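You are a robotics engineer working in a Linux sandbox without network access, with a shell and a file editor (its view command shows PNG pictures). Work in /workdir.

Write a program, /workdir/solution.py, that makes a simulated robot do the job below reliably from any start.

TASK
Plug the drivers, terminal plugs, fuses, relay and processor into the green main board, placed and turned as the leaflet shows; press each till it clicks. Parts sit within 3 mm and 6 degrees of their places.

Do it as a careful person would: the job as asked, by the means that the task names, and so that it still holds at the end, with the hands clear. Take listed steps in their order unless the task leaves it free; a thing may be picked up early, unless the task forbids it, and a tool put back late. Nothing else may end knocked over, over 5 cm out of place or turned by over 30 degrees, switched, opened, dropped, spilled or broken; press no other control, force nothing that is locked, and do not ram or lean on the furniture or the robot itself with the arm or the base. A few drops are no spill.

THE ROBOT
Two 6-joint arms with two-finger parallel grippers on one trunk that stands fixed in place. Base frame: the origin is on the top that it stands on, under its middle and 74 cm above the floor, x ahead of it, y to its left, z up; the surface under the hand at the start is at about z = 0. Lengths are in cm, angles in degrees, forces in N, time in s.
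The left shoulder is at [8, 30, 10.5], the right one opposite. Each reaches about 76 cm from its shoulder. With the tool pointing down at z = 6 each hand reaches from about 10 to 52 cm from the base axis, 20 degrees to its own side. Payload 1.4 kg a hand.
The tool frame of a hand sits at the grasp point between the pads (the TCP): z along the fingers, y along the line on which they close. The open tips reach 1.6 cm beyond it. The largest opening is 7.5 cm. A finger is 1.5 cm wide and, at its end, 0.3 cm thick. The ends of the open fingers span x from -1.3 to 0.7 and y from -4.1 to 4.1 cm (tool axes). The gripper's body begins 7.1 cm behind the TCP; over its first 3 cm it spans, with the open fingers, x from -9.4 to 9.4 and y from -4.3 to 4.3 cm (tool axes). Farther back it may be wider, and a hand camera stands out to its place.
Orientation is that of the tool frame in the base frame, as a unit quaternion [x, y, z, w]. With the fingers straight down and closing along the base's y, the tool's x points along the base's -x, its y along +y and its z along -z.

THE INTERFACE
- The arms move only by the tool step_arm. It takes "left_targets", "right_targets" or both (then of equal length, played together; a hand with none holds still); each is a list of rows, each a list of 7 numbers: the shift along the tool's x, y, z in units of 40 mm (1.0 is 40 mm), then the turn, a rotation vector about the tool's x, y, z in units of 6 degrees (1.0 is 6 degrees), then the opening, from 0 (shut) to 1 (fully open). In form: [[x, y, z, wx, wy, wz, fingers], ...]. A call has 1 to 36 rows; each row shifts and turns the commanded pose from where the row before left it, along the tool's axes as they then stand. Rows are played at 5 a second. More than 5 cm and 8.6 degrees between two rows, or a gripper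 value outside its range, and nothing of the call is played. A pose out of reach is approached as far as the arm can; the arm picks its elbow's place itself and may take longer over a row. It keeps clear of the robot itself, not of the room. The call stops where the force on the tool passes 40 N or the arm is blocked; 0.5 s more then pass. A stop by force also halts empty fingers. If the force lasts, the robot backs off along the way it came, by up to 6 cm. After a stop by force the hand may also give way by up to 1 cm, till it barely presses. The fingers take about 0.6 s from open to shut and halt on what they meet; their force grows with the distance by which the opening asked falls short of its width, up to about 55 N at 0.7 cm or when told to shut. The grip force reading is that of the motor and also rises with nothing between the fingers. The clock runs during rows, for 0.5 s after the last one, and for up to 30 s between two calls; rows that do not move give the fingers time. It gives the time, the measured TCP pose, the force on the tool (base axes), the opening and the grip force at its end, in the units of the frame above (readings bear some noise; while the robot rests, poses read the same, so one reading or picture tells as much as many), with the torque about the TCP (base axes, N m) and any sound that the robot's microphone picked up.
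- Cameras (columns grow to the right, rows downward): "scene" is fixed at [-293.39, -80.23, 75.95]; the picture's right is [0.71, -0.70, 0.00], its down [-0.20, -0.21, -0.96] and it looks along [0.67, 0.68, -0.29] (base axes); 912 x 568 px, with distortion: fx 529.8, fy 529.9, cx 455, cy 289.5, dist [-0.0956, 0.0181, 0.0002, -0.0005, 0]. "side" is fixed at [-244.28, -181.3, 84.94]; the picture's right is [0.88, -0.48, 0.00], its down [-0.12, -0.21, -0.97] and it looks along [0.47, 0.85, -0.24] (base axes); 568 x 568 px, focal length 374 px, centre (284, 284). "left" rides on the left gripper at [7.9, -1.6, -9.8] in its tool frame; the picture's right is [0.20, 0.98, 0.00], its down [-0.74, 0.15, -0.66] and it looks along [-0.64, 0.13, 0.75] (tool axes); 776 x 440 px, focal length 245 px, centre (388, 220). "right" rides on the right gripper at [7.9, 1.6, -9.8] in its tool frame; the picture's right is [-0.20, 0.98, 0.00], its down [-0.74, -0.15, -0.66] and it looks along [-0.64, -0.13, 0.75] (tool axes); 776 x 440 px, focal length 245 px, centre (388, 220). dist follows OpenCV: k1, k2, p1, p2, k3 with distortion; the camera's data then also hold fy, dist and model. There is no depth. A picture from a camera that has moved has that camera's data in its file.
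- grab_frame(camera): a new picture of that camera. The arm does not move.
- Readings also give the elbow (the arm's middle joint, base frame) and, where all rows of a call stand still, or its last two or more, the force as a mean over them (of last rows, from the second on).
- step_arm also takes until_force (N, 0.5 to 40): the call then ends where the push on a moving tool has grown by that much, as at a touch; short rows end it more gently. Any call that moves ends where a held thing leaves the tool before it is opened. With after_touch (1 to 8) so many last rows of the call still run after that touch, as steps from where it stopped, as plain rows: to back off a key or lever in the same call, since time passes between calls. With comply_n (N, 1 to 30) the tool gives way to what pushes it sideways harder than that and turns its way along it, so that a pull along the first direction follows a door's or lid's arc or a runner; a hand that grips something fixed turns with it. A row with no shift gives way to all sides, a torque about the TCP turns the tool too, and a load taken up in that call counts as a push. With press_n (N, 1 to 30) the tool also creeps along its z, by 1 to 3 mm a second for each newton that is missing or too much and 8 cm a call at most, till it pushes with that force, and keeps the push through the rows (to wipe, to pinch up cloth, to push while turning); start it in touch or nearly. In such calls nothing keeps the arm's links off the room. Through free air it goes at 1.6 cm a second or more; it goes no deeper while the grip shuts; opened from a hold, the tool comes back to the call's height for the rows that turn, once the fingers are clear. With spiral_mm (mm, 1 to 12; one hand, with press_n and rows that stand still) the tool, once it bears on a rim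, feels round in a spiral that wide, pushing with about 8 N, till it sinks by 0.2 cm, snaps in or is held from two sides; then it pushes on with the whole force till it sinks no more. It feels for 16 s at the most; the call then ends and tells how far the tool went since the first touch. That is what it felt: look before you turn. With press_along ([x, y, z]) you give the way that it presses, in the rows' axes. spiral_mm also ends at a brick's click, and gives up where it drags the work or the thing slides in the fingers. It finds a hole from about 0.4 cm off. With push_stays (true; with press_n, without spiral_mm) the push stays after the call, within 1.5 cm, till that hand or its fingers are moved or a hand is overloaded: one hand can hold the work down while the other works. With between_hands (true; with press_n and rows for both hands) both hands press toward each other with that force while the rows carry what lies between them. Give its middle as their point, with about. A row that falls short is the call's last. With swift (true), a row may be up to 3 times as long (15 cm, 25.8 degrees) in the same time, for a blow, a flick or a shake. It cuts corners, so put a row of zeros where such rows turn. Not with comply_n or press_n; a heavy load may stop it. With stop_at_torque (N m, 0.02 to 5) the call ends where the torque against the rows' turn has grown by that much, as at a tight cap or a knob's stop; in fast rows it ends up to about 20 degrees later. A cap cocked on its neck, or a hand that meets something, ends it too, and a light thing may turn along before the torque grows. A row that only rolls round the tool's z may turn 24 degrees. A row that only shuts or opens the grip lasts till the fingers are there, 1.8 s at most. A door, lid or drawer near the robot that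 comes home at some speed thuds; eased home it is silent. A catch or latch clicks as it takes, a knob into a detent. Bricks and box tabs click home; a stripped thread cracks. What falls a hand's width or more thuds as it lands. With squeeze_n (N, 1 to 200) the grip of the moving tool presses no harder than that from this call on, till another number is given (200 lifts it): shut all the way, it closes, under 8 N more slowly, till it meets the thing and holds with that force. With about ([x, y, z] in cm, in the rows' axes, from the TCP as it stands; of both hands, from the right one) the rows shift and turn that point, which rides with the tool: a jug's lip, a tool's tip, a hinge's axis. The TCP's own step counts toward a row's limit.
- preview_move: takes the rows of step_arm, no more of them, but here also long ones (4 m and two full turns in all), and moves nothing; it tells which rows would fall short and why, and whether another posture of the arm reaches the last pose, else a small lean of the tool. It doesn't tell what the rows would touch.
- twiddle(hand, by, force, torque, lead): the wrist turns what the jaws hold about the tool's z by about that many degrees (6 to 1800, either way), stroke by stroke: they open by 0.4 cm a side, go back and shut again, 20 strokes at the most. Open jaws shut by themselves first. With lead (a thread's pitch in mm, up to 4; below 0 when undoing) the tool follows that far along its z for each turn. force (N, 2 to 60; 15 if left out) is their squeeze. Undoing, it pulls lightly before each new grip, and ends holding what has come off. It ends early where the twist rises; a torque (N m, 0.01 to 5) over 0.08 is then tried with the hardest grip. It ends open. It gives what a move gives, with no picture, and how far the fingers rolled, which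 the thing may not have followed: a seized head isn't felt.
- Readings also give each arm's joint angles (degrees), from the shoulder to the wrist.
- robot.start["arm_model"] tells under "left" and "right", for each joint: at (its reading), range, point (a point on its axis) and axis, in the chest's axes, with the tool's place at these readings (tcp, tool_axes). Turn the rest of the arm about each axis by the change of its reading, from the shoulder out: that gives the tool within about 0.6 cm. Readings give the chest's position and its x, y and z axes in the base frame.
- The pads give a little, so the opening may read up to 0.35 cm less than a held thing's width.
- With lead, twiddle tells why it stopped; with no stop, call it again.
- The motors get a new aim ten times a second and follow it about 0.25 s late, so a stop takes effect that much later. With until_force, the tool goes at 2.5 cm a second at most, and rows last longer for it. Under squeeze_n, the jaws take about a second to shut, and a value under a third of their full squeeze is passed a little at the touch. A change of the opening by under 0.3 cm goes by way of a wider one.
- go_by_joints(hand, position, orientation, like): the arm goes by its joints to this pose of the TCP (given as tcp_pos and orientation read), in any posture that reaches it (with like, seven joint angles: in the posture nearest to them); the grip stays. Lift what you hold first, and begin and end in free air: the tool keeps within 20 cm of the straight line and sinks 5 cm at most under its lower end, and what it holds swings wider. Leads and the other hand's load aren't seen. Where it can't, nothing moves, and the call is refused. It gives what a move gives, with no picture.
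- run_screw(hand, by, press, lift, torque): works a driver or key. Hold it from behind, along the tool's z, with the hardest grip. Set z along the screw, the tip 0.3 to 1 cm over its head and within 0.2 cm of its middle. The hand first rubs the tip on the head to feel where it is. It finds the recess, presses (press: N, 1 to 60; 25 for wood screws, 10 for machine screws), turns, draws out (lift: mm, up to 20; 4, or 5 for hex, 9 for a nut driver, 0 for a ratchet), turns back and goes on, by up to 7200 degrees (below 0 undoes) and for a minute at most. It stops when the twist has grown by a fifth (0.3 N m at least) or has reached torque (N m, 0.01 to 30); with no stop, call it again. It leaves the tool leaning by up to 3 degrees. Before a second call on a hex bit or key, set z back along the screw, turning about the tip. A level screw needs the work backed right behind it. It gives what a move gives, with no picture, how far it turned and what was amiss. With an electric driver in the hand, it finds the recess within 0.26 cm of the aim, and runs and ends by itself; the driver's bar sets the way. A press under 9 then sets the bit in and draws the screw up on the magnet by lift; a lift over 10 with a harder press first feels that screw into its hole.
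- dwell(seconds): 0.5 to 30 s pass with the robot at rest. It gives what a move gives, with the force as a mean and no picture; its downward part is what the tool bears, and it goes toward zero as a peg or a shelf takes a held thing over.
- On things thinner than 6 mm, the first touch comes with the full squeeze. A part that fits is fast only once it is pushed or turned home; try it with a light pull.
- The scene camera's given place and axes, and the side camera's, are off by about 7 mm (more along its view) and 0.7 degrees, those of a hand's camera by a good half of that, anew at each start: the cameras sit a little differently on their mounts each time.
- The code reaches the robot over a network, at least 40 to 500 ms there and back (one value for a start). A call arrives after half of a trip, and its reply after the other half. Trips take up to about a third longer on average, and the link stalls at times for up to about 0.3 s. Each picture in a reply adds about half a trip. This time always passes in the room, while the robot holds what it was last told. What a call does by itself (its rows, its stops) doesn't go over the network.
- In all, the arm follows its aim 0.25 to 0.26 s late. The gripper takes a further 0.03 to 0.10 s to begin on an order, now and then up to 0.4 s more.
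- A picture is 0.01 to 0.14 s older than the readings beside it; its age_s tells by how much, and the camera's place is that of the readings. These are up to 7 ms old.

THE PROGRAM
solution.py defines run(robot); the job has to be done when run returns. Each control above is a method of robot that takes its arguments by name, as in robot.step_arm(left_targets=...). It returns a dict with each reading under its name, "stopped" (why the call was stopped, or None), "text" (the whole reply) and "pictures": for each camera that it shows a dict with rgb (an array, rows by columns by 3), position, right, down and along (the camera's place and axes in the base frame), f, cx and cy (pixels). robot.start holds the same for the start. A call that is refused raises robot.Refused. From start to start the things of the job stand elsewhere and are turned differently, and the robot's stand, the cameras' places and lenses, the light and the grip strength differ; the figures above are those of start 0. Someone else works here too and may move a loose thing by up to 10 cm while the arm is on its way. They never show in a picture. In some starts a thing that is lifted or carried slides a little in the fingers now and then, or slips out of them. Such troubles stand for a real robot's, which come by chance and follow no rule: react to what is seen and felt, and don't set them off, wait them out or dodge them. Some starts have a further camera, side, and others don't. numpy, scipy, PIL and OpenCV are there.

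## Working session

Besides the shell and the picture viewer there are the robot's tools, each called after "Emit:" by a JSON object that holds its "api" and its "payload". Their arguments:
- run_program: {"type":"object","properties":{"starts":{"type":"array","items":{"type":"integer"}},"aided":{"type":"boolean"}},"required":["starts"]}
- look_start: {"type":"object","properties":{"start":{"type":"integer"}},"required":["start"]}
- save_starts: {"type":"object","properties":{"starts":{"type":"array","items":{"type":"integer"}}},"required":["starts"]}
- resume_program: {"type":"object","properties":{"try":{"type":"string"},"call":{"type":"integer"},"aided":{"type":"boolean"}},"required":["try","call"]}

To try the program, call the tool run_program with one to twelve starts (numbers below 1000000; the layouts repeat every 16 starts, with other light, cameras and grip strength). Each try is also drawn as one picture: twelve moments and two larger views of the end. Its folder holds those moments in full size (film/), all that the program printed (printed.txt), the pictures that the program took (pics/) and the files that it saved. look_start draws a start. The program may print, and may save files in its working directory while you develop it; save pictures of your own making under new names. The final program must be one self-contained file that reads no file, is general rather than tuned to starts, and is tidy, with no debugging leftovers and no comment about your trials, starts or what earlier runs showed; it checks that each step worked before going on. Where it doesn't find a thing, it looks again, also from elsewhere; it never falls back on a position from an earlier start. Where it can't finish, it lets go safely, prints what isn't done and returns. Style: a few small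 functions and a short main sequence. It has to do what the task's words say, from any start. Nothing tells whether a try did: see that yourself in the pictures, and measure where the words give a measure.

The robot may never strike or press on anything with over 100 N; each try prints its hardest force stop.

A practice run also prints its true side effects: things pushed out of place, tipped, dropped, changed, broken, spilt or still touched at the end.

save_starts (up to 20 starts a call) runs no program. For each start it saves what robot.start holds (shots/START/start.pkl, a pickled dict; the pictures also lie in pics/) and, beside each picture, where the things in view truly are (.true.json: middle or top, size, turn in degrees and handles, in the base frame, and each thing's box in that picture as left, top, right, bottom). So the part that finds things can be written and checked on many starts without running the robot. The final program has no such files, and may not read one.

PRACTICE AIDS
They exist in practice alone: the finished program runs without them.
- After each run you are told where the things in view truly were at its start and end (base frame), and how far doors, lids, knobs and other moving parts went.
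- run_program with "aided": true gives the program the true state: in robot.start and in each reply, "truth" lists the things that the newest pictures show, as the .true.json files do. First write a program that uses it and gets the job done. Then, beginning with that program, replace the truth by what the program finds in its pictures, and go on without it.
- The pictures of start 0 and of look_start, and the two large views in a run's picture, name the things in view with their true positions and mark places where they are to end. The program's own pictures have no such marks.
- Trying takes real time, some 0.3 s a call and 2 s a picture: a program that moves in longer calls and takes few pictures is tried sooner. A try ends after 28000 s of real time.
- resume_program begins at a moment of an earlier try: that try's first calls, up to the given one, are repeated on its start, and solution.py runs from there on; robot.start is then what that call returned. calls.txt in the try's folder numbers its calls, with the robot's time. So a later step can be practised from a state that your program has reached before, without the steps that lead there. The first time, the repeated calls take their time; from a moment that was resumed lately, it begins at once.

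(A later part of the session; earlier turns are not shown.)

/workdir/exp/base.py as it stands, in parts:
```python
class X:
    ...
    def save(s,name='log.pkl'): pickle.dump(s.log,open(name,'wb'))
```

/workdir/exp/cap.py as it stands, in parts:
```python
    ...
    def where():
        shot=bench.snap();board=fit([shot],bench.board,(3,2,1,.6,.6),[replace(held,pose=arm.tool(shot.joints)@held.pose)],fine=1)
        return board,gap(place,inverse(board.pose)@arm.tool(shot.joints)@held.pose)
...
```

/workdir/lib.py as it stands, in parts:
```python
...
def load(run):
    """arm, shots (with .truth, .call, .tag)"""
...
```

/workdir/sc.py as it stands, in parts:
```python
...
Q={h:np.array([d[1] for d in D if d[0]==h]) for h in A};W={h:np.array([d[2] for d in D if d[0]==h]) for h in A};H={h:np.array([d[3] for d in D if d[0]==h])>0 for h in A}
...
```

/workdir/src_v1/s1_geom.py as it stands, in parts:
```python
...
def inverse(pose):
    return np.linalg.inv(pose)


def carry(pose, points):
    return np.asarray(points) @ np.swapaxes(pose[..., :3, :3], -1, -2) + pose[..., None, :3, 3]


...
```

```bash
cd /workdir && cat src/s1*.py src/s2*.py src/dev.py sc.py exp/self.py
```

```text
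"""Plugs the sixteen parts of the axis drive unit into its main board.

The hand cameras find every thing by comparing pictures with box models. The main board also serves to
calibrate the arm. Each part is gripped, laid down anew if it lies badly, lined up over its socket by sight,
pressed home and checked. Lengths are in cm, angles in degrees, poses are 4 x 4 matrices in the base frame.
"""
from collections import Counter
from copy import copy
from dataclasses import dataclass, replace
from functools import cache
from itertools import product

import cv2
import numpy as np
from numpy.lib.stride_tricks import sliding_window_view
from scipy.ndimage import maximum_filter
from scipy.optimize import least_squares
from scipy.spatial import ConvexHull
from scipy.spatial.transform import Rotation


class Setback(Exception):
    """A step did not work out; the part has to be looked at afresh."""


# ---------------------------------------------------------------- poses

def shift(x=0., y=0., z=0.):
    offset = np.stack(np.broadcast_arrays(x, y, z), -1)
    pose = np.tile(np.eye(4), offset.shape[:-1] + (1, 1))
    pose[..., :3, 3] = offset
    return pose


def spin(axis, angle):
    i, j = {'x': (1, 2), 'y': (2, 0), 'z': (0, 1)}[axis]
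    cos, sin = np.cos(np.radians(angle)), np.sin(np.radians(angle))
    pose = shift(0 * cos)
    pose[..., i, i], pose[..., i, j], pose[..., j, i], pose[..., j, j] = cos, -sin, sin, cos
    return pose


def from_vector(vector):
    """The pose of a shift and a rotation vector."""
    pose = shift(*vector[:3])
    pose[:3, :3] = Rotation.from_rotvec(vector[3:], degrees=True).as_matrix()
    return pose


def inverse(pose):
    return np.linalg.inv(pose)


def carry(pose, points):
    return np.asarray(points) @ np.swapaxes(pose[..., :3, :3], -1, -2) + pose[..., None, :3, 3]


def gap(a, b):
    """Shift and rotation vector, along the outer axes, that lead from pose a to pose b."""
    return np.r_[b[:3, 3] - a[:3, 3], Rotation.from_matrix(b[:3, :3] @ a[:3, :3].T).as_rotvec(degrees=True)]


def nudge(pose, vector):
    """The opposite of gap."""
    return shift(*pose[:3, 3]) @ from_vector(vector) @ shift(*-pose[:3, 3]) @ pose


def angle_between(a, b):
    return np.degrees(np.arccos(np.clip(((a[..., :3, :3] * b[..., :3, :3]).sum((-1, -2)) - 1) / 2, -1, 1)))


def distance(a, b):
    return np.linalg.norm(a[..., :3, 3] - b[..., :3, 3], axis=-1)


def heading(vector):
    return np.degrees(np.arctan2(vector[..., 1], vector[..., 0]))


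def unit(vector):
    return vector / np.linalg.norm(vector, axis=-1, keepdims=True)


def levelled(pose):
    return shift(*pose[:2, 3]) @ spin('z', heading(pose[:3, 0]))


def upended(up):
    """A turn that brings this direction onto the z axis."""
    return spin('y', -np.degrees(np.arccos(np.clip(up[..., 2], -1, 1)))) @ spin('z', -heading(up))


def around(point, radius):
    """The point, and others near it on its level."""
    return point + np.stack(combinations(*[np.linspace(-radius, radius, 3)] * 2, [0]), -1)


def combinations(*ranges):
    return [grid.ravel() for grid in np.meshgrid(*ranges, indexing='ij')]


DOWN = spin('y', 180)
CHANCE = np.random.default_rng(0)


# ---------------------------------------------------------------- the things, as sets of boxes

# The ranges of hue, saturation and brightness in which each paint shows, with the table's grey as white.
PAINTS = dict(red=(-12, 10, .42, 1, .2, 2), orange=(16, 32, .45, 1, .45, 3), yellow=(41, 64, .4, 1, .5, 3),
              green=(100, 138, .35, 1, .15, 2), blue=(212, 236, .42, 1, .2, 2), purple=(248, 280, .2, .7, .15, 1),
              black=(-180, 540, 0, .4, 0, .42), slate=(-180, 540, 0, .4, 0, .55), plate=(-180, 540, 0, .2, .1, .8),
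              metal=(-180, 540, 0, .2, .4, 2), white=(-180, 540, 0, .2, .45, 2), gold=(25, 55, .35, .9, .1, 1.2),
              wood=(25, 55, .3, .8, .15, .9), pcb=(120, 160, .25, .8, .15, .75), teal=(180, 212, .18, .55, .35, 1.3),
              table=(-180, 540, 0, .1, .5, 1.3), paper=(-180, 540, 0, .2, 1.15, 3))
PAINT = {name: number for number, name in enumerate(PAINTS)}


def box(paint, x, y, width, depth, bottom, top):
    return [[x - width / 2, y - depth / 2, bottom, x + width / 2, y + depth / 2, top, PAINT[paint]]]


def rim(paint, x, y, width, depth, bottom, top, wall=.23):
    return sum((box(paint, x + side * (width - wall) / 2, y, wall, depth, bottom, top)
                + box(paint, x, y + side * (depth - wall) / 2, width, wall, bottom, top) for side in (-1, 1)), [])


def corners(boxes):
    return np.where(list(product((0, 1), repeat=3)), boxes[:, None, 3:6], boxes[:, None, :3])


# A part's origin is the end of its tongue. Its first box is the body, by which it is gripped.
def plug():
    boxes = box('green', 0, 0, 2.17, 1.34, .8, 2.58) + box('green', 0, 0, 1.74, .5, 0, .8)
    for x in np.linspace(-.762, .762, 4):
        boxes += box('black', x, .16, .29, .49, 2.58, 2.59) + box('metal', x, -.67, .24, .24, 1.69, 1.93)
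    return boxes


def driver(paint):
    boxes = box(paint, 0, 0, 2.17, 2.52, .95, 1.2) + box('gold', 0, 0, .6, 2.6, 0, .8)
    boxes += box(paint, 0, 0, 2.35, 3.6, .8, .95)
    for x in np.linspace(-1.008, 1.008, 7):
        boxes += box(paint, x, 0, .15, 2.52, 1.2, 2.45)
    for x, y in product((-.7, 0, .7), (-1.51, 1.51)):
        boxes += box('black', x, y, .3, .18, .95, 1)
    return boxes


def fuse(paint):
    return box(paint, 0, 0, 2.85, .76, .8, 2.88) + box('metal', 0, 0, 2.38, .1, 0, .8)


def relay():
    return (box('black', 0, 0, 2.72, 2.72, .8, 3.22) + box('black', 0, 0, 1.78, 1, 0, .8)
            + box('white', 0, .27, 1.62, .37, 3.22, 3.23) + box('white', 0, -.28, 2.14, .37, 3.22, 3.23))


def processor():
    boxes = box('metal', 0, 0, 4.56, 2.8, 1, 2.04) + box('gold', 0, 0, 3.8, .6, 0, .8)
    boxes += box('purple', 0, 0, 5.2, 3.4, .8, 1) + box('white', 0, .63, 3.45, .38, 2.04, 2.05)
    for row in range(4):
        boxes += box('red', 0, -.28 - .21 * row, .7 - .2 * row, .21, 2.04, 2.05)
    return boxes


# What goes where on the main board, in the order of the leaflet. Every part is turned like the board.
SOCKETS = [*(('plug', x, 5.8) for x in np.linspace(-11, 11, 6)),
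           *(('red driver', x, .4) for x in (-11, -6.6, 2.2)), *(('blue driver', x, .4) for x in (-2.2, 6.6, 11)),
           ('yellow fuse', -10.8, -4.8), ('orange fuse', -5.4, -4.8), ('relay', .8, -4.8), ('processor', 8.8, -4.8)]
SEAT, TONGUE = 1.9, .8


def main_board():
    boxes = box('plate', 0, 0, 30, 18, 0, .6) + box('pcb', 0, 0, 28, 15, 1.64, 1.8)
    sizes = dict(plug=(2.38, 1.18), driver=(1.12, 3.12), fuse=(2.9, .7), relay=(2.3, 1.5), processor=(4.32, 1.1))
    patches = dict(driver=(2.94, 4.24), fuse=(3.84, 1.85))
    for kind, x, y in SOCKETS:
        paint, _, family = kind.rpartition(' ')
        boxes += rim('green' if kind == 'plug' else 'black', x, y, *sizes[family], 1.8, 2.68)
        if paint:
            boxes += box(paint, x, y, *patches[family], 1.8, 1.81)
    return boxes


def tray(holders):
    boxes = box('wood', 0, 0, 15, 25, 0, .99) + box('teal', 0, 0, 15, 25, .99, 1)
    for (y, x), size in zip(product((8.3, 2.8, -2.7, -8.3), (-3.8, 3.8)), holders):
        boxes += rim('slate', x, y, *size, 1, 1.9)
    return boxes


def leaflet():
    return sum((box('slate', 0, y, 42, .5, 0, min(2 * y + 19.5, 27)) for y in np.arange(-9.5, 12, .5)),
               box('slate', 0, 24, 200, 24, 0, 60))


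MODELS = {name: np.array(boxes) for name, boxes in {
    'plug': plug(), 'red driver': driver('red'), 'blue driver': driver('blue'), 'yellow fuse': fuse('yellow'),
    'orange fuse': fuse('orange'), 'relay': relay(), 'processor': processor(), 'main board': main_board(),
    'tray A': tray([(1.2, 3.2)] * 6 + [(3, .8)] * 2), 'tray B': tray([(2.5, 1.3)] * 6 + [(4.4, 1.2), (2.4, 1.6)]),
    'leaflet': leaflet(), 'idle arm': box('slate', 14, 0, 44, 16, 0, 45),
    'shoulder': box('slate', 0, 0, 9, 9, -10.5, 4), 'upper arm': box('slate', 0, 0, 8, 10, -4, 31),
    'trunk': box('slate', 0, 0, 8, 8, 0, 16) + box('slate', 0, 0, 11, 11, 0, 1) + box('slate', 5, 30, 11, 22, 0, 1) + box('slate', 5, -30, 11, 22, 0, 1),
}.items()}


@dataclass(eq=False)
class Thing:
    """Share and cover tell how well its pattern and its colours matched the pictures."""
    kind: str
    pose: np.ndarray
    share: float = 0.
    cover: float = 0.
    slips: np.ndarray = 0.
    boxes: np.ndarray = None

    def __post_init__(self):
        self.boxes = MODELS[self.kind] if self.boxes is None else self.boxes

    @property
    def size(self):
        return self.boxes[:, 3:6].max(0) - self.boxes[:, :3].min(0)

    @property
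    def middle(self):
        return carry(self.pose, [(0, 0, self.size[2] / 2)])[0]

    @property
    def corners(self):
        return carry(self.pose, corners(self.boxes))


def body_middle(kind):
    return np.array([0, 0, (TONGUE + MODELS[kind][:, 5].max()) / 2])


def merit(thing):
    """How believable a match is; parts seldom lie on their heads."""
    return thing.share + thing.cover - .25 * (thing.pose[2, 2] < -.5)

import pickle, time, traceback, builtins
np.set_printoptions(precision=2,suppress=True,linewidth=200)
TRUTH={};REC=[];LOG=[]
def log(*a):
    LOG.append(f'[{len(REC)+BASE}] '+' '.join(str(np.round(x,2)) if isinstance(x,(float,np.floating)) else str(x) for x in a))
    open('log.txt','a').write(LOG[-1]+'\n')
T0=time.time();LIMIT=globals().get('LIMIT',4200)
NAMES={'driver':'motor driver','plug':'terminal plug','fuse':'plug-in fuse','relay':'power relay','processor':'processor module'}
def describe(bench,part):
    s=f'{part.kind} at {part.middle} r {np.linalg.norm((part.middle-bench.arm.foot)[:2]):.0f} up {part.pose[2,:3]} yaw {heading(part.pose[:3,0]):.0f} sh {part.share:.2f} cv {part.cover:.2f}'
    T=[t for t in TRUTH.get('all',[]) if t['name']==NAMES[part.kind.split()[-1]]]
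    if T and 'board' in TRUTH:
        b=TRUTH['board'];P=Thing(part.kind,shift(*b['centre'][:2])@spin('z',b['yaw'])@inverse(bench.board.pose)@part.pose);t=min(T[::-1],key=lambda t:np.linalg.norm(P.middle-t['centre'])-2*any(t is u for u in TRUTH['now']))
        per=180 if ' ' in part.kind else 360
        s+=f" | d {P.middle-t['centre']} tilt {np.degrees(np.arccos(np.clip(P.pose[2,2],-1,1))):.0f}/{t['tilt']} dyaw {(heading(P.pose[:3,0])-t['yaw']+per/2)%per-per/2:.0f}"
    return s
def in_hand(bench,part):
    return describe(bench,replace(part,pose=bench.arm.tool()@part.pose)).split('|')[-1].split(']')[-1]
def note(tr):
    TRUTH['now']=tr;TRUTH['all']=(TRUTH.get('all',[])+tr)[-400:]
    for t in tr:
        if 'main' in t['name']: TRUTH['board']=t
class Recorder:
    def __init__(s,robot):
        s.robot=robot;s.start=robot.start;s.Refused=robot.Refused
    def __getattr__(s,name):
        def call(**kw):
            if time.time()-T0>LIMIT: raise TimeoutError('dev limit')
            try: r=getattr(s.robot,name)(**kw)
            except s.Refused as e:
                REC.append((name,kw,{'refused':str(e)}));log('REFUSED',name,e);raise
            c={k:v for k,v in r.items() if k!='pictures'}
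            c['pictures']={k:{a:b for a,b in p.items() if a!='rgb'} for k,p in r['pictures'].items()}
            REC.append((name,kw,c))
            if r.get('truth'): note(r['truth'])
            extra=[l for l in r['text'].splitlines() if not l.startswith(('t:','left_','right_','chest','taken','left joints','right joints','stops so far'))]
            if extra: log('SAYS',' | '.join(extra))
            return r
        return call
STATES={}
def checkpoint(bench,**extra):
    a=bench.arm;pack=lambda T:[(t.kind,t.pose,t.share,t.cover,0.,t.boxes) for t in T]
    STATES[len(REC)+BASE]=pickle.dumps(dict(arm={k:v for k,v in vars(a).items() if k not in('robot','reply','held')},held=pack([a.held])[0] if a.held else None,lost=bench.lost_at,reply={k:v for k,v in a.reply.items() if k!='pictures'},white=bench.white,empty=bench.empty,
        lists={k:pack(getattr(bench,k)) for k in('body','leaflets','trays','loose')},board=pack([bench.board])[0],truth=TRUTH,extra=extra,chance=CHANCE.bit_generator.state))
    return f'checkpoint {len(REC)+BASE} t={a.reply["t"]}'
def restore(robot,blob):
    d=pickle.loads(blob);a=Arm.__new__(Arm);vars(a).update(d['arm']);a.robot=robot;a.reply=d['reply'];b=Bench.__new__(Bench);b.arm=a;b.white=d['white'];b.empty=d['empty'];b.board=Thing(*d['board'])
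    for k,v in d['lists'].items(): setattr(b,k,[Thing(*t[:4]) for t in v])
    a.held=Thing(*d['held'][:4]) if d.get('held') else None;b.lost_at=d.get('lost');vars(a).setdefault('clicks',0);vars(a).setdefault('mishaps',[]);vars(a).setdefault('regrips',0);vars(a).setdefault('droop',0)
    TRUTH.update(d['truth']);lookouts(a);CHANCE.bit_generator.state=d['chance'];return b,d['extra']
BASE=globals().get('BASE',0)
_run=run
def run(robot):
    t=time.time()
    try: _run(Recorder(robot))
    except Exception: log(traceback.format_exc());print(LOG[-1].splitlines()[-1])
    finally:
        st={k:v for k,v in robot.start.items() if k!='pictures'};st['pictures']={k:{a:b for a,b in p.items() if a!='rgb'} for k,p in robot.start['pictures'].items()}
        pickle.dump((st,REC),open('rec.pkl','wb'));pickle.dump(STATES,open('states.pkl','wb'));open('log.txt','w').write('\n'.join(LOG)+'\n')
        print('real %.0f s, cpu %.0f s'%(time.time()-t,time.process_time()))
from lib import *
from collections import Counter
A={h:mkarm(h) for h in('left','right')};D=[];why=Counter()
for PP,text in pickle.load(open('runs/020_start12/prev.pkl','rb')):
    for h,(P,w) in PP.items():
        l=[x for x in text.splitlines() if x.startswith(h)];a=A[h];q=a.solve(P)
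        m=re.search(r'\(row (\d+): ([^;]*)',l[0]) if l else None
        why[(h,re.sub(r'\d','',m[2])[:30] if m else (l[0][:30] if l else text[:40]),bool(m) and int(m[1])>3)]+=1
        if not l: continue
        if not m: D.append((h,q[-1],w,0));continue
        k=int(m[1])-2
        if 1<k<30: D.append((h,q[k-2],w,int('body' in m[2])))
Q={h:np.array([d[1] for d in D if d[0]==h]) for h in A};W={h:np.array([d[2] for d in D if d[0]==h]) for h in A};H={h:np.array([d[3] for d in D if d[0]==h])>0 for h in A}
if __name__=='__main__':
    print(why)
    import matplotlib


LIMIT=700
def run(robot):
    A=[Arm(robot,n) for n in('left','right')];out=[]
    while time.time()-T0<600:
        rows={};PP={}
        for a in A:
            while True:
                t=spin('z',CHANCE.uniform(0,360))
                pose=shift(*a.foot[:2])@spin('z',a.side*CHANCE.uniform(-20,50))@shift(np.arange(45,0,-.25),CHANCE.uniform(-18,18),CHANCE.uniform(1,14))@t@spin('y',65*CHANCE.uniform()**.6)@inverse(t)@spin('z',CHANCE.uniform(0,360))@DOWN
                p=pose[CHANCE.integers(40,100)];q=a.solve(p);way=spin('z',-a.side*q[0])[:3,0]
                pose=shift(*np.outer(way,-np.arange(-10,30,.25)))@p;q=a.solve(pose);ok=((q>JOINT_LOW+1)&(q<JOINT_HIGH-1)).all(1)&(np.abs(q[:,0]+20)<45);room=a.elbow_room(q,7.5)
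                i=np.argmax(room<4.5)
                if i and ok[i:i+12].all() and i+30<len(q) and room[i:i+30][ok[i:i+30]].min()<2.5 and a.outline(pose[i],5.)[1][:,2].min()>-1: break
            P=[a.aim,shift(*way*8+[0,0,3])@pose[i],*pose[i:i+30],shift(*way*4)@pose[i]];w=CHANCE.uniform(0,1);PP[a.name]=(pose[i:i+30],w*7.5)
            rows[a.name+'_targets']=[np.r_[gap(np.eye(4),inverse(s)@e)/[4,4,4,6,6,6],w].tolist() for s,e in zip(P,P[1:])]
        try: out.append((PP,robot.robot.preview_move(**rows)['text']))
        except robot.Refused as e: out.append((PP,'REFUSED '+str(e)))
    pickle.dump(out,open('prev.pkl','wb'));print(len(out))
```

```bash
cd /workdir && cat src/s4*.py lib.py
```

```text
# ---------------------------------------------------------------- pictures

FOCAL, CENTRE, FRAME = 244.6, np.array([387.5, 219.5]), (0, 0, 776, 440)


def camera_pose(picture):
    pose = shift(*picture['position'])
    pose[:3, :3] = Rotation.from_matrix(np.transpose([picture[axis] for axis in ('right', 'down', 'along')])).as_matrix()
    return pose


def project(points):
    return points[..., :2] / np.maximum(points[..., 2:], .3) * FOCAL + CENTRE


def sample(image, pixels):
    """The image's values at these places, and zero outside it."""
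    u, v = np.moveaxis(np.rint(pixels).astype(int), -1, 0)
    inside = (u >= 0) & (v >= 0) & (u < image.shape[1]) & (v < image.shape[0])
    return (image[v * inside, u * inside].T * inside.T).T


def blur(image, sigma):
    return cv2.GaussianBlur(image, (0, 0), sigma)


def grow(image, radius):
    return cv2.dilate(image, cv2.getStructuringElement(cv2.MORPH_ELLIPSE, (2 * radius + 1, 2 * radius + 1)))


def open_view(mount, width, margin):
    """One where the hand's camera looks past the hand, else zero."""
    hidden = np.zeros(FRAME[:1:-1], np.uint8)
    pieces = [finger[i:i + 2].reshape(-1, 3) for finger in finger_points(width) for i in range(len(FINGER) - 1)]
    for piece in (*pieces, list(product((-9.6, 1.1), (-4.7, 4.7), (-7, -12)))):
        cv2.fillConvexPoly(hidden, cv2.convexHull(np.int32(project(carry(inverse(mount), piece)).round())), 1)
    return 1 - grow(hidden, margin)


@cache
def palette(white):
    """For each paint and each colour code, how well the colour suits the paint, from zero to one."""
    colours = np.float32(np.stack(combinations(*[np.arange(1.5, 256, 4)] * 3), -1) / white)
    hue, saturation, brightness = cv2.cvtColor(colours[None], cv2.COLOR_RGB2HSV)[0].T

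    def within(values, low, high, soft):
        return np.clip(1 + np.minimum(values - low, high - values) / soft, 0, 1)

    return np.array([within((hue + 35) % 360 - 35, h0, h1, 9) * within(saturation, s0, s1, .13)
                     * within(brightness, v0, v1, .05 + .25 * brightness) for h0, h1, s0, s1, v0, v1 in PAINTS.values()])


class Shot:
    """A picture of a hand's camera."""

    def __init__(self, arm, picture, white=None):
        self.arm, self.rgb, self.width = arm, picture['rgb'], arm.width()
        self.joints = arm.solve(camera_pose(picture) @ inverse(arm.given_mount))
        self.place()
        self.white = white or table_grey([self])

    def place(self):
        """Works out the camera's pose by the arm's present calibration."""
        self.camera = self.arm.tool(self.joints) @ self.arm.mount()
        self.open = open_view(self.arm.mount(), self.width, 14 if self.arm.errors is USUAL_ERRORS else 4)
        limbs = [Thing(*limb) for limb in zip(('shoulder', 'upper arm'), self.arm.links(self.joints))]
        self.open[render(limbs, self.camera)[1] >= 0] = 0

    def facing(self, point):
        """The picture as if the camera had been turned toward the point."""
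        turn, lens = upended(unit(carry(inverse(self.camera), [point])[0])), np.c_[np.eye(3, 2) * FOCAL, [*CENTRE, 1]]
        shot = copy(self)
        shot.camera = self.camera @ inverse(turn)
        shot.rgb, shot.open = (cv2.warpPerspective(image, lens @ turn[:3, :3] @ inverse(lens), FRAME[2:]) for image in (self.rgb, self.open))
        return shot

    def pixels(self, points):
        return project(carry(inverse(self.camera), points))

    def codes(self, window=FRAME):
        return np.int32(crop(self.rgb, window) >> 2) @ np.int32([4096, 64, 1])

    def likeness(self, paint):
        return palette(self.white)[PAINT[paint]][self.codes()]

    def window(self, thing, margin):
        pixels = self.pixels(thing.corners).reshape(-1, 2)
        size = np.array(FRAME[2:])
        return (*np.int32(np.clip(pixels.min(0) - margin, 0, size - 8)), *np.int32(np.clip(pixels.max(0) + margin, 8, size)))


def table_grey(shots):
    """The commonest pale colour straight below the camera."""
    spread = np.stack(combinations(np.arange(-20, 20), np.arange(-20, 20), [0]), -1)
    colours = np.float32(np.vstack([sample(shot.rgb * shot.open[..., None], shot.pixels(spread + shot.camera[:3, 3] * [1, 1, 0]))
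                                    for shot in shots]))
    pale = colours[(np.ptp(colours, axis=1) < .3 * colours.mean(1)) & (colours.mean(1) > 60)]
    return tuple(np.median(pale, 0)) if len(pale) > 20 else (150., 150., 150.)


def sharpness(camera, view, points):
    """How well a camera shows each of these points on the table; zero where it does not."""
    local = carry(inverse(camera), points)
    return sample(view, project(local)) * (40 * camera[..., 2, 3, None] / (local ** 2).sum(-1)) ** 2


def sharpest(shots, points, count):
    """The shots that show these points best."""
    ranked = sorted(((np.sqrt(sharpness(shot.camera, shot.open, points)).mean(), shot) for shot in shots), key=lambda pair: -pair[0])
    return [shot for value, shot in ranked[:count] if value > .3 * ranked[0][0]]


def crop(image, window):
    return image[window[1]:window[3], window[0]:window[2]]


# ---------------------------------------------------------------- comparing pictures with the boxes

def render(things, camera, window=FRAME, fine=1):
    """For each pixel, or each of fine x fine parts of it: the depth, and the face (3 x paint + axis, or -1)."""
    u, v = (np.float32((np.arange(window[i] * fine, window[i + 2] * fine) + .5) / fine - .5 - CENTRE[i]) / FOCAL
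            for i in (0, 1))
    depth, face = np.full((len(v), len(u)), np.inf, np.float32), np.full((len(v), len(u)), -1, np.int16)
    for thing in things:
        pose = inverse(camera) @ thing.pose
        axes, eye = np.float32(pose[:3, :3, None, None]), inverse(pose)[:3, 3]
        slope = 1 / (axes[0] * u + (axes[1] * v[:, None] + axes[2]) + 1e-12)
        pixels = np.maximum((project(carry(pose, corners(thing.boxes))) - window[:2] + .5) * fine, 0).astype(int)
        for block, (u0, v0), (u1, v1) in zip(thing.boxes, pixels.min(1), pixels.max(1) + 1):
            area = np.s_[..., v0:v1, u0:u1]
            low, high = (np.float32(side - eye)[:, None, None] * slope[area] for side in (block[:3], block[3:6]))
            entry = np.minimum(low, high)
            near = entry.max(0)
            hit = (near <= np.maximum(low, high).min(0)) & (near < depth[area]) & (near > 0)
            np.copyto(depth[area], near, where=hit)
            np.copyto(face[area], np.where(entry[2] == near, np.int16(2), entry[1] == near) + np.int16(3 * block[6]), where=hit)
    return depth, face


def smooth(image, weight, sigma):
    return blur(image * weight[..., None], sigma) / (blur(weight, sigma)[..., None] + 1e-6)


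def imitate(seen, usable, face, fine):
    """Paints the faces in the colours that they have in the picture, before what surrounds them there."""
    def shrink(image):
        return cv2.resize(image, usable.shape[::-1], interpolation=cv2.INTER_AREA)

    cover = shrink(np.float32(face >= 0))
    ground = (1 - cover)[..., None] * smooth(seen, (1 - grow(np.ceil(cover), 2)) * usable, 2.5)
    faces = face[fine // 2::fine, fine // 2::fine]
    inside = (faces >= 0) & (usable > 0)
    colours = np.zeros((3 * len(PAINTS) + 1, 3), np.float32)
    counts = np.bincount(faces[inside], minlength=len(colours))[:, None]
    for _ in range(3):
        rest = (seen - blur(shrink(colours[face]) + ground, .75))[inside]
        colours += np.stack([np.bincount(faces[inside], channel, len(colours)) for channel in rest.T], 1) / (counts + 1)
    return blur(shrink(colours[face]) + ground, .75)


def accounted(shot, faces, window=FRAME, slack=4):
    """For each pixel, how well these faces and the table account for its colour."""
    paints, codes = np.where(faces < 0, PAINT['table'], faces // 3), shot.codes(window)
    return np.max([palette(shot.white)[paint][codes] * grow(np.uint8(paints == paint), slack) for paint in np.unique(paints)], 0, initial=slack / 16)


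def compare(shot, thing, others, sigma, fine):
    """The normal equations for the nudge that makes the thing's edges meet those in the picture, the share of
    the pattern there that the thing explains, and the area of colour that it alone accounts for."""
    window = shot.window(thing, 8)
    seen = crop(shot.rgb, window) / np.float32(shot.white)
    depth, face = render([thing], shot.camera, window, fine)
    depth, paints = -grow(-depth[fine // 2::fine, fine // 2::fine], 3), face[fine // 2::fine, fine // 2::fine] // 3
    behind, backdrop = render(others, shot.camera, window)
    hidden = -grow(-behind, 2) < depth - .7
    usable = np.float32(crop(shot.open, window) * ~(hidden & (depth < 1e3)))
    weight = usable * (depth < 1e3)
    drawn, seen = (smooth(image, weight, sigma) - smooth(image, weight, 3 * sigma + 2)
                   for image in (imitate(seen, usable, face, fine), seen))
    contrast = grow((drawn ** 2).sum(2), 2)
    edges = (weight > 0) & (contrast > .001)
    if edges.sum() < 30:
        return np.zeros((6, 7)), 0., 0.
    ray = np.c_[(np.argwhere(edges)[:, ::-1] + window[:2] - CENTRE) / FOCAL, np.ones(edges.sum())]
    across, down = (cv2.Sobel(drawn, -1, *order, scale=FOCAL / 8)[edges] for order in ((1, 0), (0, 1)))
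    slope = np.stack([across, down, -across * ray[:, :1] - down * ray[:, 1:2]], 2) / depth[edges][:, None, None]
    slope = -slope @ shot.camera[:3, :3].T
    lever = carry(shot.camera, ray * depth[edges][:, None]) - thing.pose[:3, 3]
    rest = (seen - drawn)[edges]
    rows = np.concatenate([slope, np.radians(np.cross(lever[:, None], slope)), rest[..., None]], 2)
    misfit = (rest ** 2).sum(1)
    rows = (rows / np.sqrt(1 + misfit / (3 * np.median(misfit) + contrast[edges] / 4))[:, None, None]).reshape(-1, 7)
    gain = (accounted(shot, 3 * paints, window, 1) - accounted(shot, backdrop, window)) * usable
    area = gain[paints >= 0] @ depth[paints >= 0] ** 3 / FOCAL ** 2 / distance(shot.camera, thing.pose)
    return rows[:, :6].T @ rows, 1 - misfit.sum() / (seen[edges] ** 2).sum(), area


def fit(shots, thing, blurs, others=(), fine=2, stiffness=(.01, .01, .01, 1e-4, 1e-4, 1e-4)):
    """Moves a thing till it matches the pictures, each of which may show it slightly shifted."""
    start, slips = thing.pose, np.zeros((len(shots), 6)) + thing.slips
    tie = np.eye(6) * (15 if len(shots) > 1 else 1e7)
    for sigma in blurs:
        equations, shares, areas = map(np.array, zip(*(
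            compare(shot, replace(thing, pose=nudge(thing.pose, slip)), others, sigma, fine) for shot, slip in zip(shots, slips))))
        equations[..., 6:] += equations[..., :6] @ slips[..., None]
        give = np.linalg.solve(equations[..., :6] + tie, equations)
        total = (tie @ give).sum(0)
        step = np.linalg.solve(total[:, :6] + np.diag(stiffness), total[:, 6] + stiffness * gap(thing.pose, start))
        slips = give @ np.r_[-step, 1]
        thing = Thing(thing.kind, nudge(thing.pose, step), shares.mean(), areas.mean() / thing.size.prod() ** (2 / 3), slips, thing.boxes)
    return thing


# ---------------------------------------------------------------- finding the large things

CHART = np.stack(np.meshgrid(np.arange(-20, 100, .5), np.arange(-100, 100, .5), [0.], indexing='ij'), -1)[:, :, 0]


def locate(shots, marks, step=4, shun=None):
    """The level pose at which the marks (paint, point, weight) best lie on their paints, and how well they do."""
    charts = {}
    for paint in {paint for paint, _, _ in marks}:
        images = [(shot.likeness(paint) - .4) * shot.open for shot in shots]
        for z in {point[2] for name, point, _ in marks if name == paint}:
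            pixels = [shot.pixels(CHART + [0, 0, z]) for shot in shots]
            charts[paint, z] = blur(sum(map(sample, images, pixels)) / np.float32(
                .5 + sum(sample(shot.open, at) for shot, at in zip(shots, pixels))), 1)
    best = (-np.inf, None)
    for yaw in range(0, 360, step):
        score = sum(weight * np.roll(charts[paint, point[2]], np.int32(np.rint(-2 * carry(spin('z', yaw), [point])[0, :2])), (0, 1))
                    for paint, point, weight in marks) / sum(abs(weight) for _, _, weight in marks)
        if shun is not None:
            score[np.linalg.norm(CHART - shun[:3, 3], axis=-1) < 15] = -1
        if score.max() > best[0]:
            best = score.max(), shift(*CHART.reshape(-1, 3)[score.argmax()]) @ spin('z', yaw)
    return best[::-1]


BOARD_MARKS = [*((kind.split()[0], (x + dx, y + dy, 1.8), 2) for kind, x, y in SOCKETS if 'driver' in kind
                 for dx, dy in product((-1, 1), (-1.3, 1.3))),
               *((kind.split()[0], (x, y + dy, 1.8), 2) for kind, x, y in SOCKETS if 'fuse' in kind for dy in (-.6, .6)),
               *(('pcb', (x, y, 1.8), 1) for x in np.linspace(-13.2, 13.2, 7) for y in (-6.7, .4, 4.3, 6.7)),
               *(('pcb', (x, y, 1.8), -1) for x, y in [*product((-11, -4, 4, 11), (-8.5, 8.5)), *product((-15, 15), (-5, 0, 5))])]
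BOARD_POINTS = np.array([point for _, point, _ in BOARD_MARKS])
TRAY_MARKS = [*(('teal', (x, y, 1), 1) for x in (-6.7, 0, 6.7) for y in (-11.7, -5.5, 0, 5.5, 11.7)),
              *(('teal', (x, y, 1), -1) for x, y in [*product((-8.3, 8.3), (-11, -4, 4, 11)), *product((-6, 0, 6), (-13.3, 13.3))])]
# Dark pictures, pale pictures and bare paper on the leaflet, by the way up its leaning sheet.
LEAFLET_PRINT = {25.3: 'o  ....   .....  ....  o', 21.3: 'o  ##### . ooo . oooo  o', 17.5: 'o  ..... ...     ....  o',
                 13.0: 'o  ooooo . ooooooooooo o', 9.0: 'o    ..........        o', 5.0: 'o ooooo . #####  ##### o'}
LEAFLET_MARKS = [(paint, (2 * column - 23, .454 * up - 9.5, .891 * up), weight)
                 for up, row in LEAFLET_PRINT.items() for column, sign in enumerate(row)
                 for paint, weight in {'#': [('slate', 4)], 'o': [('paper', -1), ('slate', -.5)],
                                       '.': [('paper', 1), ('slate', -1)], ' ': []}[sign]]


# ---------------------------------------------------------------- finding the parts

def hints(shots, things, kind):
    """A chart of where the colour of this kind shows in a small patch that nothing known accounts for."""
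    paint = dict(plug='green', relay='black', processor='purple').get(kind, kind.split()[0])
    points, sums = CHART + [0, 0, 1.4], np.zeros(CHART.shape)
    for shot in shots:
        usual = accounted(shot, render(things, shot.camera)[1])
        layers = np.dstack([np.maximum(shot.likeness(paint) - usual, 0), 1 - usual, np.ones_like(usual)])
        sums += sample(blur(layers, 2), shot.pixels(points)) * np.sqrt(sharpness(shot.camera, shot.open, points))[..., None]
    own, strange = np.moveaxis(sums[..., :2] / (sums[..., 2:] + .3), 2, 0)
    return (blur(own, 2.5) - blur(own, 7)) * (1 - blur(strange, 8)) * (4 if kind == 'processor' else 1)


@cache
def rests(kind, rock=6.5):
    """The directions of a part that point up when it rests on a level surface and may be rocked by that angle."""
    hull = ConvexHull(corners(MODELS[kind][np.ptp(corners(MODELS[kind]), axis=1).prod(1) > .1]).reshape(-1, 3))
    ups = unit(np.unique(-hull.equations[:, :3].round(3) + 0, axis=0))
    rocked = spin('z', np.arange(0, 360, 45)[:, None, None]) @ upended(ups)
    heights = -carry(spin('x', np.array([[0], [2 * rock]])) @ rocked, hull.points - body_middle(kind))[..., 2].min(-1)
    return ups[(heights[:, 1] > heights[:, 0]).all(0)]


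def sketches(kind, poses, rays):
    """The face (or -1) that each ray meets, for a part in each of many poses before the camera."""
    back = np.float32(inverse(poses))
    eye, slope = back[:, :3, 3].T[..., None], 1 / (np.moveaxis(back[:, :3, :3], 1, 0) @ np.float32(rays.T) + 1e-9)
    depth, faces = np.full(slope.shape[1:], np.inf, np.float32), np.full(slope.shape[1:], -1, np.int8)
    for block in np.float32(MODELS[kind]):
        low, high = (block[:3, None, None] - eye) * slope, (block[3:6, None, None] - eye) * slope
        entry = np.minimum(low, high)
        near = entry.max(0)
        hit = (near <= np.maximum(low, high).min(0)) & (near < depth)
        np.copyto(depth, near, where=hit)
        np.copyto(faces, np.where(entry[2] == near, np.int8(2), entry[1] == near) + np.int8(3 * block[6]), where=hit)
    return faces


def resemblance(shot, things, kind, point, turns, places):
    """How well a part's colours and edges suit a picture that faces the point, for each turn and place."""
    cell = np.linalg.norm(Thing(kind, None).size) / 26 / np.linalg.norm(point - shot.camera[:3, 3])
    rays = np.stack(np.meshgrid(*[np.arange(-29, 30) * cell] * 2, [1], indexing='ij'), -1)[:, :, 0]
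    faces = sketches(kind, inverse(shot.camera) @ shift(*point) @ turns, rays[15:-15, 15:-15].reshape(-1, 3)).reshape(-1, 29, 29)
    colours, codes, usual, visible = (sample(image, project(rays)) for image in (
        np.log(blur(shot.rgb, .8) + 25.), shot.codes(), accounted(shot, render(things, shot.camera)[1]), shot.open))
    layers = [(faces // 3 == paint, palette(shot.white)[paint][codes] - usual) for paint in np.unique(np.int8(MODELS[kind][:, 6]))]
    for step in ((0, 1), (1, 0), (1, 1), (1, -1)):
        contrast = np.minimum(np.abs(colours - np.roll(colours, step, (0, 1))).max(2) / .25, 1)
        layers.append((faces != np.roll(faces, step, (1, 2)), .4 * (contrast - .4)))
    exact = sum(np.float32(sketch.reshape(-1, 841)) @ sliding_window_view(np.float32(image * visible), (29, 29)).reshape(-1, 841).T
                for sketch, image in layers).reshape(-1, 31, 31)
    u, v = np.int32(np.clip((shot.pixels(places) - CENTRE) / FOCAL / cell + 15.5, 0, 30)).T
    return (exact + 2 * maximum_filter(exact, (1, 3, 3)) + 2 * maximum_filter(exact, (1, 5, 5)))[:, u, v]


def guesses(shots, things, kind, point, count):
    """The few poses near a point, among all turns, in which a part best resembles the pictures."""
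    steps = np.arange(60)
    ups = np.vstack([rests(kind), (spin('z', 137.5 * steps) @ spin('y', np.degrees(np.arccos(1 - (steps + .5) / 30))))[:, :3, 2]])
    turns = (spin('z', np.arange(0, 360, 15)[:, None]) @ upended(ups) @ shift(*-Thing(kind, np.eye(4)).middle)).reshape(-1, 4, 4)
    places = point + np.stack(combinations(*[np.arange(-1.8, 1.9, .2)] * 2, np.arange(-1.2, 1.5, .2)), -1)
    score = sum(resemblance(shot, things, kind, point, turns, places) for shot in shots)
    best, where = score.max(1), score.argmax(1)
    for _ in range(count):
        turn = best.argmax()
        yield Thing(kind, shift(*places[where[turn]]) @ turns[turn])
        best[np.min([angle_between(turns, turns[turn] @ spin('z', half)) for half in (0, 180)], 0) < 25] = -np.inf


def likenesses(kind):
    """The turns of a part about its upright that little but its marks tell apart."""
    return spin('z', np.arange(0, 360, dict(plug=180, processor=180, relay=90).get(kind, 360)))


def recognise(shots, things, kind, point):
    """The part of this kind that best matches the pictures near a point."""
    shots = [shot.facing(point) for shot in shots]
    parts = sorted((fit(shots, guess, (4, 3, 2, 2, 1.5, 1), things) for guess in guesses(shots, things, kind, point, 7)), key=merit)
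    for count, blurs in ((3, (2, 1.5, 1, 1, .7)), (1, (.7, .7))):
        parts = sorted((fit(shots, replace(part, pose=part.pose @ turn), blurs, things)
                        for part in parts[-count:] for turn in likenesses(kind)), key=merit)
    return parts[-1]
import glob,pickle,time,sys,json,re,os
exec(compile(''.join(open(f).read() for f in sorted(glob.glob('/workdir/src/s[0-9]_*.py'))),'/workdir/solution.py','exec'))
_d=open('/workdir/src/dev.py').read();TRUTH={};exec(_d[_d.index('NAMES='):_d.index('class Recorder')])
np.set_printoptions(precision=2,suppress=True,linewidth=200)
from types import SimpleNamespace as NS
def log(*a): print(*[np.round(x,2) if isinstance(x,(float,np.floating)) else x for x in a])
def mkarm(name,s=0): return Arm(NS(start=pickle.load(open(f'/workdir/shots/{s}/start.pkl','rb'))),name)
def sub(p,a,b):
    s=open(p).read();assert s.count(a)==1,(p,a,s.count(a));open(p,'w').write(s.replace(a,b))
def load(run):
    """arm, shots (with .truth, .call, .tag)"""
    d=glob.glob(f'/workdir/runs/{run}')[0];st,R=pickle.load(open(d+'/rec.pkl','rb'))
    G=[(i+1,r) for i,(n,k,r) in enumerate(R) if n=='grab_frame'];h=list(G[-1][1]['pictures'])[0]
    arm=Arm(NS(start=st),h);F=[f for f in sorted(glob.glob(d+'/pics/*.png'),key=lambda f:int(f.split('/')[-1].split('_')[0])) if '/000_' not in f];S=[]
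    tags=dict(pickle.load(open(d+'/tags.pkl','rb'))[1]) if os.path.exists(d+'/tags.pkl') else {}
    if os.path.exists(d+'/errors.npy'): arm.errors=np.load(d+'/errors.npy')
    for (i,r),f in zip(G,F):
        arm.reply=next((c for n,k,c in R[i-1::-1] if h+'_grip_width' in c),st)
        s=Shot(arm,dict(r['pictures'][h],rgb=cv2.imread(f)[...,::-1].copy()),(150,150,150));s.truth=r.get('truth');s.call=i;s.tag=tags.get(i);s.file=f;S.append(s)
    w=table_grey(S[:5])
    for s in S: s.white=w
    return arm,S
RUNS=['008_start1']+[f'010_start{s}' for s in(0,4,6,7,12,13)]
def wire(shot,things,col=(255,255,0),k=1,im=None):
    im=cv2.resize(shot.rgb,None,fx=k,fy=k,interpolation=cv2.INTER_CUBIC) if im is None else im
    f=render(things,shot.camera,FRAME,k)[1];e=(f!=np.roll(f,1,0))|(f!=np.roll(f,1,1));im[e]=col;return im
def montage(ims,cols,name='a',size=None):
    if size: ims=[cv2.resize(i,size,interpolation=cv2.INTER_AREA) for i in ims]
    ims=list(ims)+[ims[0]*0]*(-len(ims)%cols)
    cv2.imwrite(f'/workdir/pics/{name}.png',np.vstack([np.hstack(ims[i:i+cols]) for i in range(0,len(ims),cols)])[...,::-1])
def state(run,call):
    d=pickle.loads(pickle.load(open(f'/workdir/runs/{run}/states.pkl','rb'))[call]);return d
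def load2(run,calls):
    """bench at the last checkpoint before the calls, and those shots"""
    run=run.replace('_','_start');D=f'/workdir/runs/{run}';st,R=pickle.load(open(D+'/rec.pkl','rb'));S=pickle.load(open(D+'/states.pkl','rb'))
    src=open(D+'/solution.py').read();base=int(src.split('\nBASE=')[1].split()[0]) if src.count('\nBASE=')>1 else 0
    exec(_d[_d.index('def restore'):_d.index("BASE=globals")].replace('lookouts(a);',''),globals())
    b,_=restore(NS(start=st),S[max([k for k in S if k<=max(calls)] or [min(S)])]);arm=b.arm;h=arm.name;reply=arm.reply
    G=[i+1 for i,(n,k,r) in enumerate(R) if n=='grab_frame'];F=[f for f in sorted(glob.glob(D+'/pics/*.png'),key=lambda f:int(f.split('/')[-1].split('_')[0])) if '/000_' not in f][-len(G):];out=[]
    for c in calls:
        j=np.abs(np.array(G)+base-c).argmin();i=G[j];arm.reply=next((c for n,k,c in R[i-1::-1] if h+'_grip_width' in c),st)
        s=Shot(arm,dict(R[i-1][2]['pictures'][h],rgb=cv2.imread(F[j])[...,::-1].copy()),b.white);s.truth=R[i-1][2].get('truth');s.call=i+base;out.append(s)
    arm.reply=reply;return b,out
def zoom(shot,thing,k=4,size=70):
    s=shot.facing(thing.middle);w=np.s_[(220-size//2)*k:(220+size//2)*k,(388-size//2)*k:(388+size//2)*k]
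    return [cv2.resize(s.rgb,None,fx=k,fy=k,interpolation=cv2.INTER_CUBIC)[w],wire(s,[thing],k=k)[w]]
def between(p,a,b,new):
    s=open(p).read();i=s.index(a);j=s.index(b,i) if b else len(s);open(p,'w').write(s[:i]+new+s[j:])
def commanded(run,call):
    """arm, the poses that this call commanded (assuming aim=reading after cut calls), and the reply"""
    run=run.replace('_','_start');st,R=pickle.load(open(f'/workdir/runs/{run}/rec.pkl','rb'));h=[k for n,k,r in R if n=='grab_frame'][0]['camera'];arm=Arm(NS(start=st),h);aim=arm.aim
    for i,(n,k,r) in enumerate(R[:call]):
        if 'refused' in r or n in('grab_frame','preview_move'): continue
        P=[aim];arm.reply=r
        if n=='go_by_joints' and k['hand']==h: aim=shift(*k['position']);aim[:3,:3]=Rotation.from_quat(k['orientation']).as_matrix()
        for row in k.get(h+'_targets',[]): aim=aim@from_vector(np.array(row[:6])*[4,4,4,6,6,6]);P.append(aim)
        if r['stopped'] or 'out of reach' in r['text']: aim=arm.reading()
    return arm,np.array(P),r
```

```bash
cd /workdir && export OMP_NUM_THREADS=1 && cat > sc2.py <<'E'
from lib import *
T0,T1,W,H=pickle.load(open('sc.pkl','rb'))
print(T0.shape,H.sum())
def seg(p,a,b):
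    d=b-a;t=np.clip(((p-a)*d).sum(-1)/((d*d).sum(-1)+1e-9),0,1);return np.linalg.norm(p-a-t[...,None]*d,axis=-1)
# hand = spheres; body = shoulder capsule (link1 frame), foot capsule, upper arm capsule
def model(v,parts=False):
    S=v[12:].reshape(-1,4);p0=carry(T0,S[:,:3]);p1=carry(T1,S[:,:3])
    d=np.stack([seg(p0,np.array([v[0],0,v[1]]),np.array([v[0],0,v[1]]))-v[2],seg(p0,np.array([v[3],0,-12]),np.array([v[4],0,v[5]]))-v[6],seg(p1,np.array([v[7],0,v[8]]),np.array([v[9],0,26]))-v[10]],-1)-S[:,3,None]
    return d if parts else d.min((1,2))
best=None
rng=np.random.default_rng(0)
for it in range(12):
    S=[(x,y,-7.7,2) for x in(-8,-4,-.5) for y in(-3,3)]+[(8.5,-1.7,-10.7,2),(-4.4,0,-14,3),(-4.4,0,-20,3),(-2,-3.7,-2,1),(-2,3.7,-2,1),(0,-3.7,.5,.5),(0,3.7,.5,.5)]
    v0=np.r_[2,0,6,0,0,-3,5,0,8,0,4,0,np.ravel(S)];vs=v0+rng.normal(0,.6*(it>0),len(v0))
    f=lambda v:np.r_[np.where(H,model(v)-.12,np.minimum(model(v),0)),.03*(v-v0)]
    r=least_squares(f,vs,loss='soft_l1',f_scale=.3,max_nfev=40)
    e=model(r.x);print(it,round(r.cost,1),np.percentile(e[H],[0,1,10,50,90,99,100]),e[~H].min(),flush=True)
    if best is None or r.cost<best.cost: best=r
v=best.x;print(v[:12]);d=model(v,True)[H];k=d.reshape(len(d),-1).argmin(1);print(np.c_[v[12:].reshape(-1,4),np.bincount(k,minlength=d[0].size).reshape(-1,3)])
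np.save('sc2.npy',v)
E
timeout 550 python3 sc2.py
```

```text
(1074, 4, 4) 1058
0 26.1 [-1.63 -0.75 -0.05  0.09  0.39  1.45  2.16] 0.03353567961888704
1 29.2 [-1.81 -0.83 -0.07  0.1   0.41  1.5   2.05] -0.0578523414306904
2 67.9 [-2.09 -0.97 -0.21  0.1   0.67  3.04  4.13] -0.035172415925559086
3 29.1 [-1.81 -0.82 -0.07  0.1   0.42  1.55  2.09] 0.015589957912213848
4 29.2 [-1.82 -0.92 -0.07  0.1   0.4   1.55  2.1 ] 0.056315584274967634
5 54.6 [-1.86 -0.87 -0.16  0.1   0.6   2.72  3.83] -0.10617767950161205
6 29.0 [-1.8  -0.82 -0.07  0.1   0.41  1.55  2.09] 0.026960976518385138
7 29.0 [-1.77 -0.81 -0.07  0.1   0.41  1.57  2.1 ] 0.05480956764504974
8 54.8 [-1.91 -0.63 -0.16  0.1   0.61  2.75  3.82] -0.08409060760555764
9 29.2 [-1.83 -0.84 -0.07  0.1   0.41  1.58  2.11] 0.060641827762845324
10 28.9 [-1.8  -0.81 -0.07  0.1   0.41  1.56  2.1 ] 0.029488102513963277
11 62.9 [-2.   -0.84 -0.22  0.11  0.66  2.78  3.84] -0.019891510311146554
[ 2.11 -0.22  3.75  0.55 -0.96 -3.19  4.08  0.35 25.47  0.   15.29  0.  ]
[[ -8.31  -5.51  -6.66   1.97  32.     5.     0.  ]
 [ -8.46   4.91  -5.92   2.45  27.     8.     0.  ]
 [ -4.27  -4.88  -6.54   2.58  30.     0.     0.  ]
 [ -3.83   5.63  -6.74   1.84  25.     0.     0.  ]
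 [  0.05  -5.67  -6.23   1.8   46.     0.     0.  ]
 [ -0.38   5.38  -6.49   2.15  73.     0.     0.  ]
 [  8.38  -1.7  -11.     2.62 188.    20.     6.  ]
 [ -4.34  -0.02 -23.88   9.07  24.     0.   560.  ]
 [  1.02  -9.66 -14.88  -1.78  12.     0.     0.  ]
 [ -2.37  -3.7   -2.28   1.15   0.     0.     0.  ]
 [ -2.37   4.05  -3.3    2.18   0.     0.     0.  ]
 [  0.33  -3.72   0.41   1.39   0.     0.     0.  ]
 [  0.27   4.28   0.06   1.06   2.     0.     0.  ]]
```

```bash
cd /workdir && export OMP_NUM_THREADS=1 && cat > sc2.py <<'E'
from lib import *
T0,T1,W,H=pickle.load(open('sc.pkl','rb'))
# body points (with radii) in the tool frame against boxes of the hand
def sd(p,lo,hi): return np.linalg.norm(p-np.clip(p,lo,hi),axis=-1)
def model(v,parts=False):
    P=np.concatenate([carry(inverse(T0),[(v[0],0,v[1]),(v[3],0,-4),(v[3],0,-6),(v[3],0,-8)]),carry(inverse(T1),[(v[5],0,z) for z in(4,7,10,13,16)])],1)
    R=np.r_[v[2],[v[4]]*3,[v[6]]*5]
    B=v[7:].reshape(-1,6)
    d=np.stack([sd(P,b[:3],b[3:])-R for b in B],1)
    return d if parts else d.min((1,2))
v0=np.r_[2,0,5.5,0,5,0,4, -9.5,-4.5,-9,1,4.5,-5.5, 7,-3,-12,10,0,-10, -7,-2.6,-21,-2,2.6,-9, -2,-4,-5,.6,4,1.5]
f=lambda v:np.r_[np.where(H,model(v)-.12,np.minimum(model(v),0)),.05*(v-v0)]
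r=least_squares(f,v0,loss='soft_l1',f_scale=.3);v=r.x
e=model(r.x);print(round(r.cost,1),np.percentile(e[H],[0,1,10,50,90,99,100]),e[~H].min(),flush=True)
print(v[:7]);d=model(v,True)[H];k=d.reshape(len(d),-1).argmin(1);print(np.c_[v[7:].reshape(-1,6),np.bincount(k,minlength=d[0].size).reshape(4,-1)])
from sc import *
Qa=np.vstack([Q[h] for h in A]);o=np.argsort(-e*H)[:25]
print(np.c_[Qa[o],e[o],carry(inverse(T0[o]),[(2,0,0)])[:,0]])
E
timeout 550 python3 sc2.py
```

```text
76.6 [-2.03 -0.96 -0.22  0.11  0.68  3.31  3.91] -0.6744660008154826
[ 2.08 -0.33  5.61  0.66  4.97 -2.01  7.71]
[[ -8.46  -5.62  -6.62   0.12   5.62  -5.62 579.     1.    11.     5.    32.     0.     0.     0.     0.  ]
 [  8.37  -2.35 -11.55   8.94  -1.03 -10.67 222.     2.    12.     3.    37.     1.     0.     0.     0.  ]
 [ -5.01  -3.05 -21.    -0.09   2.12  -9.    72.     0.     0.     0.     0.     0.     0.     0.     0.  ]
 [ -2.4   -3.72  -4.83   0.26   3.62   0.42  80.     0.     0.     1.     0.     0.     0.     0.     0.  ]]Traceback (most recent call last):
  File "/workdir/sc2.py", line 17, in <module>
    Qa=np.vstack([Q[h] for h in A]);o=np.argsort(-e*H)[:25]
                                                 ~~^~
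TypeError: unsupported operand type(s) for *: 'float' and 'dict'
```

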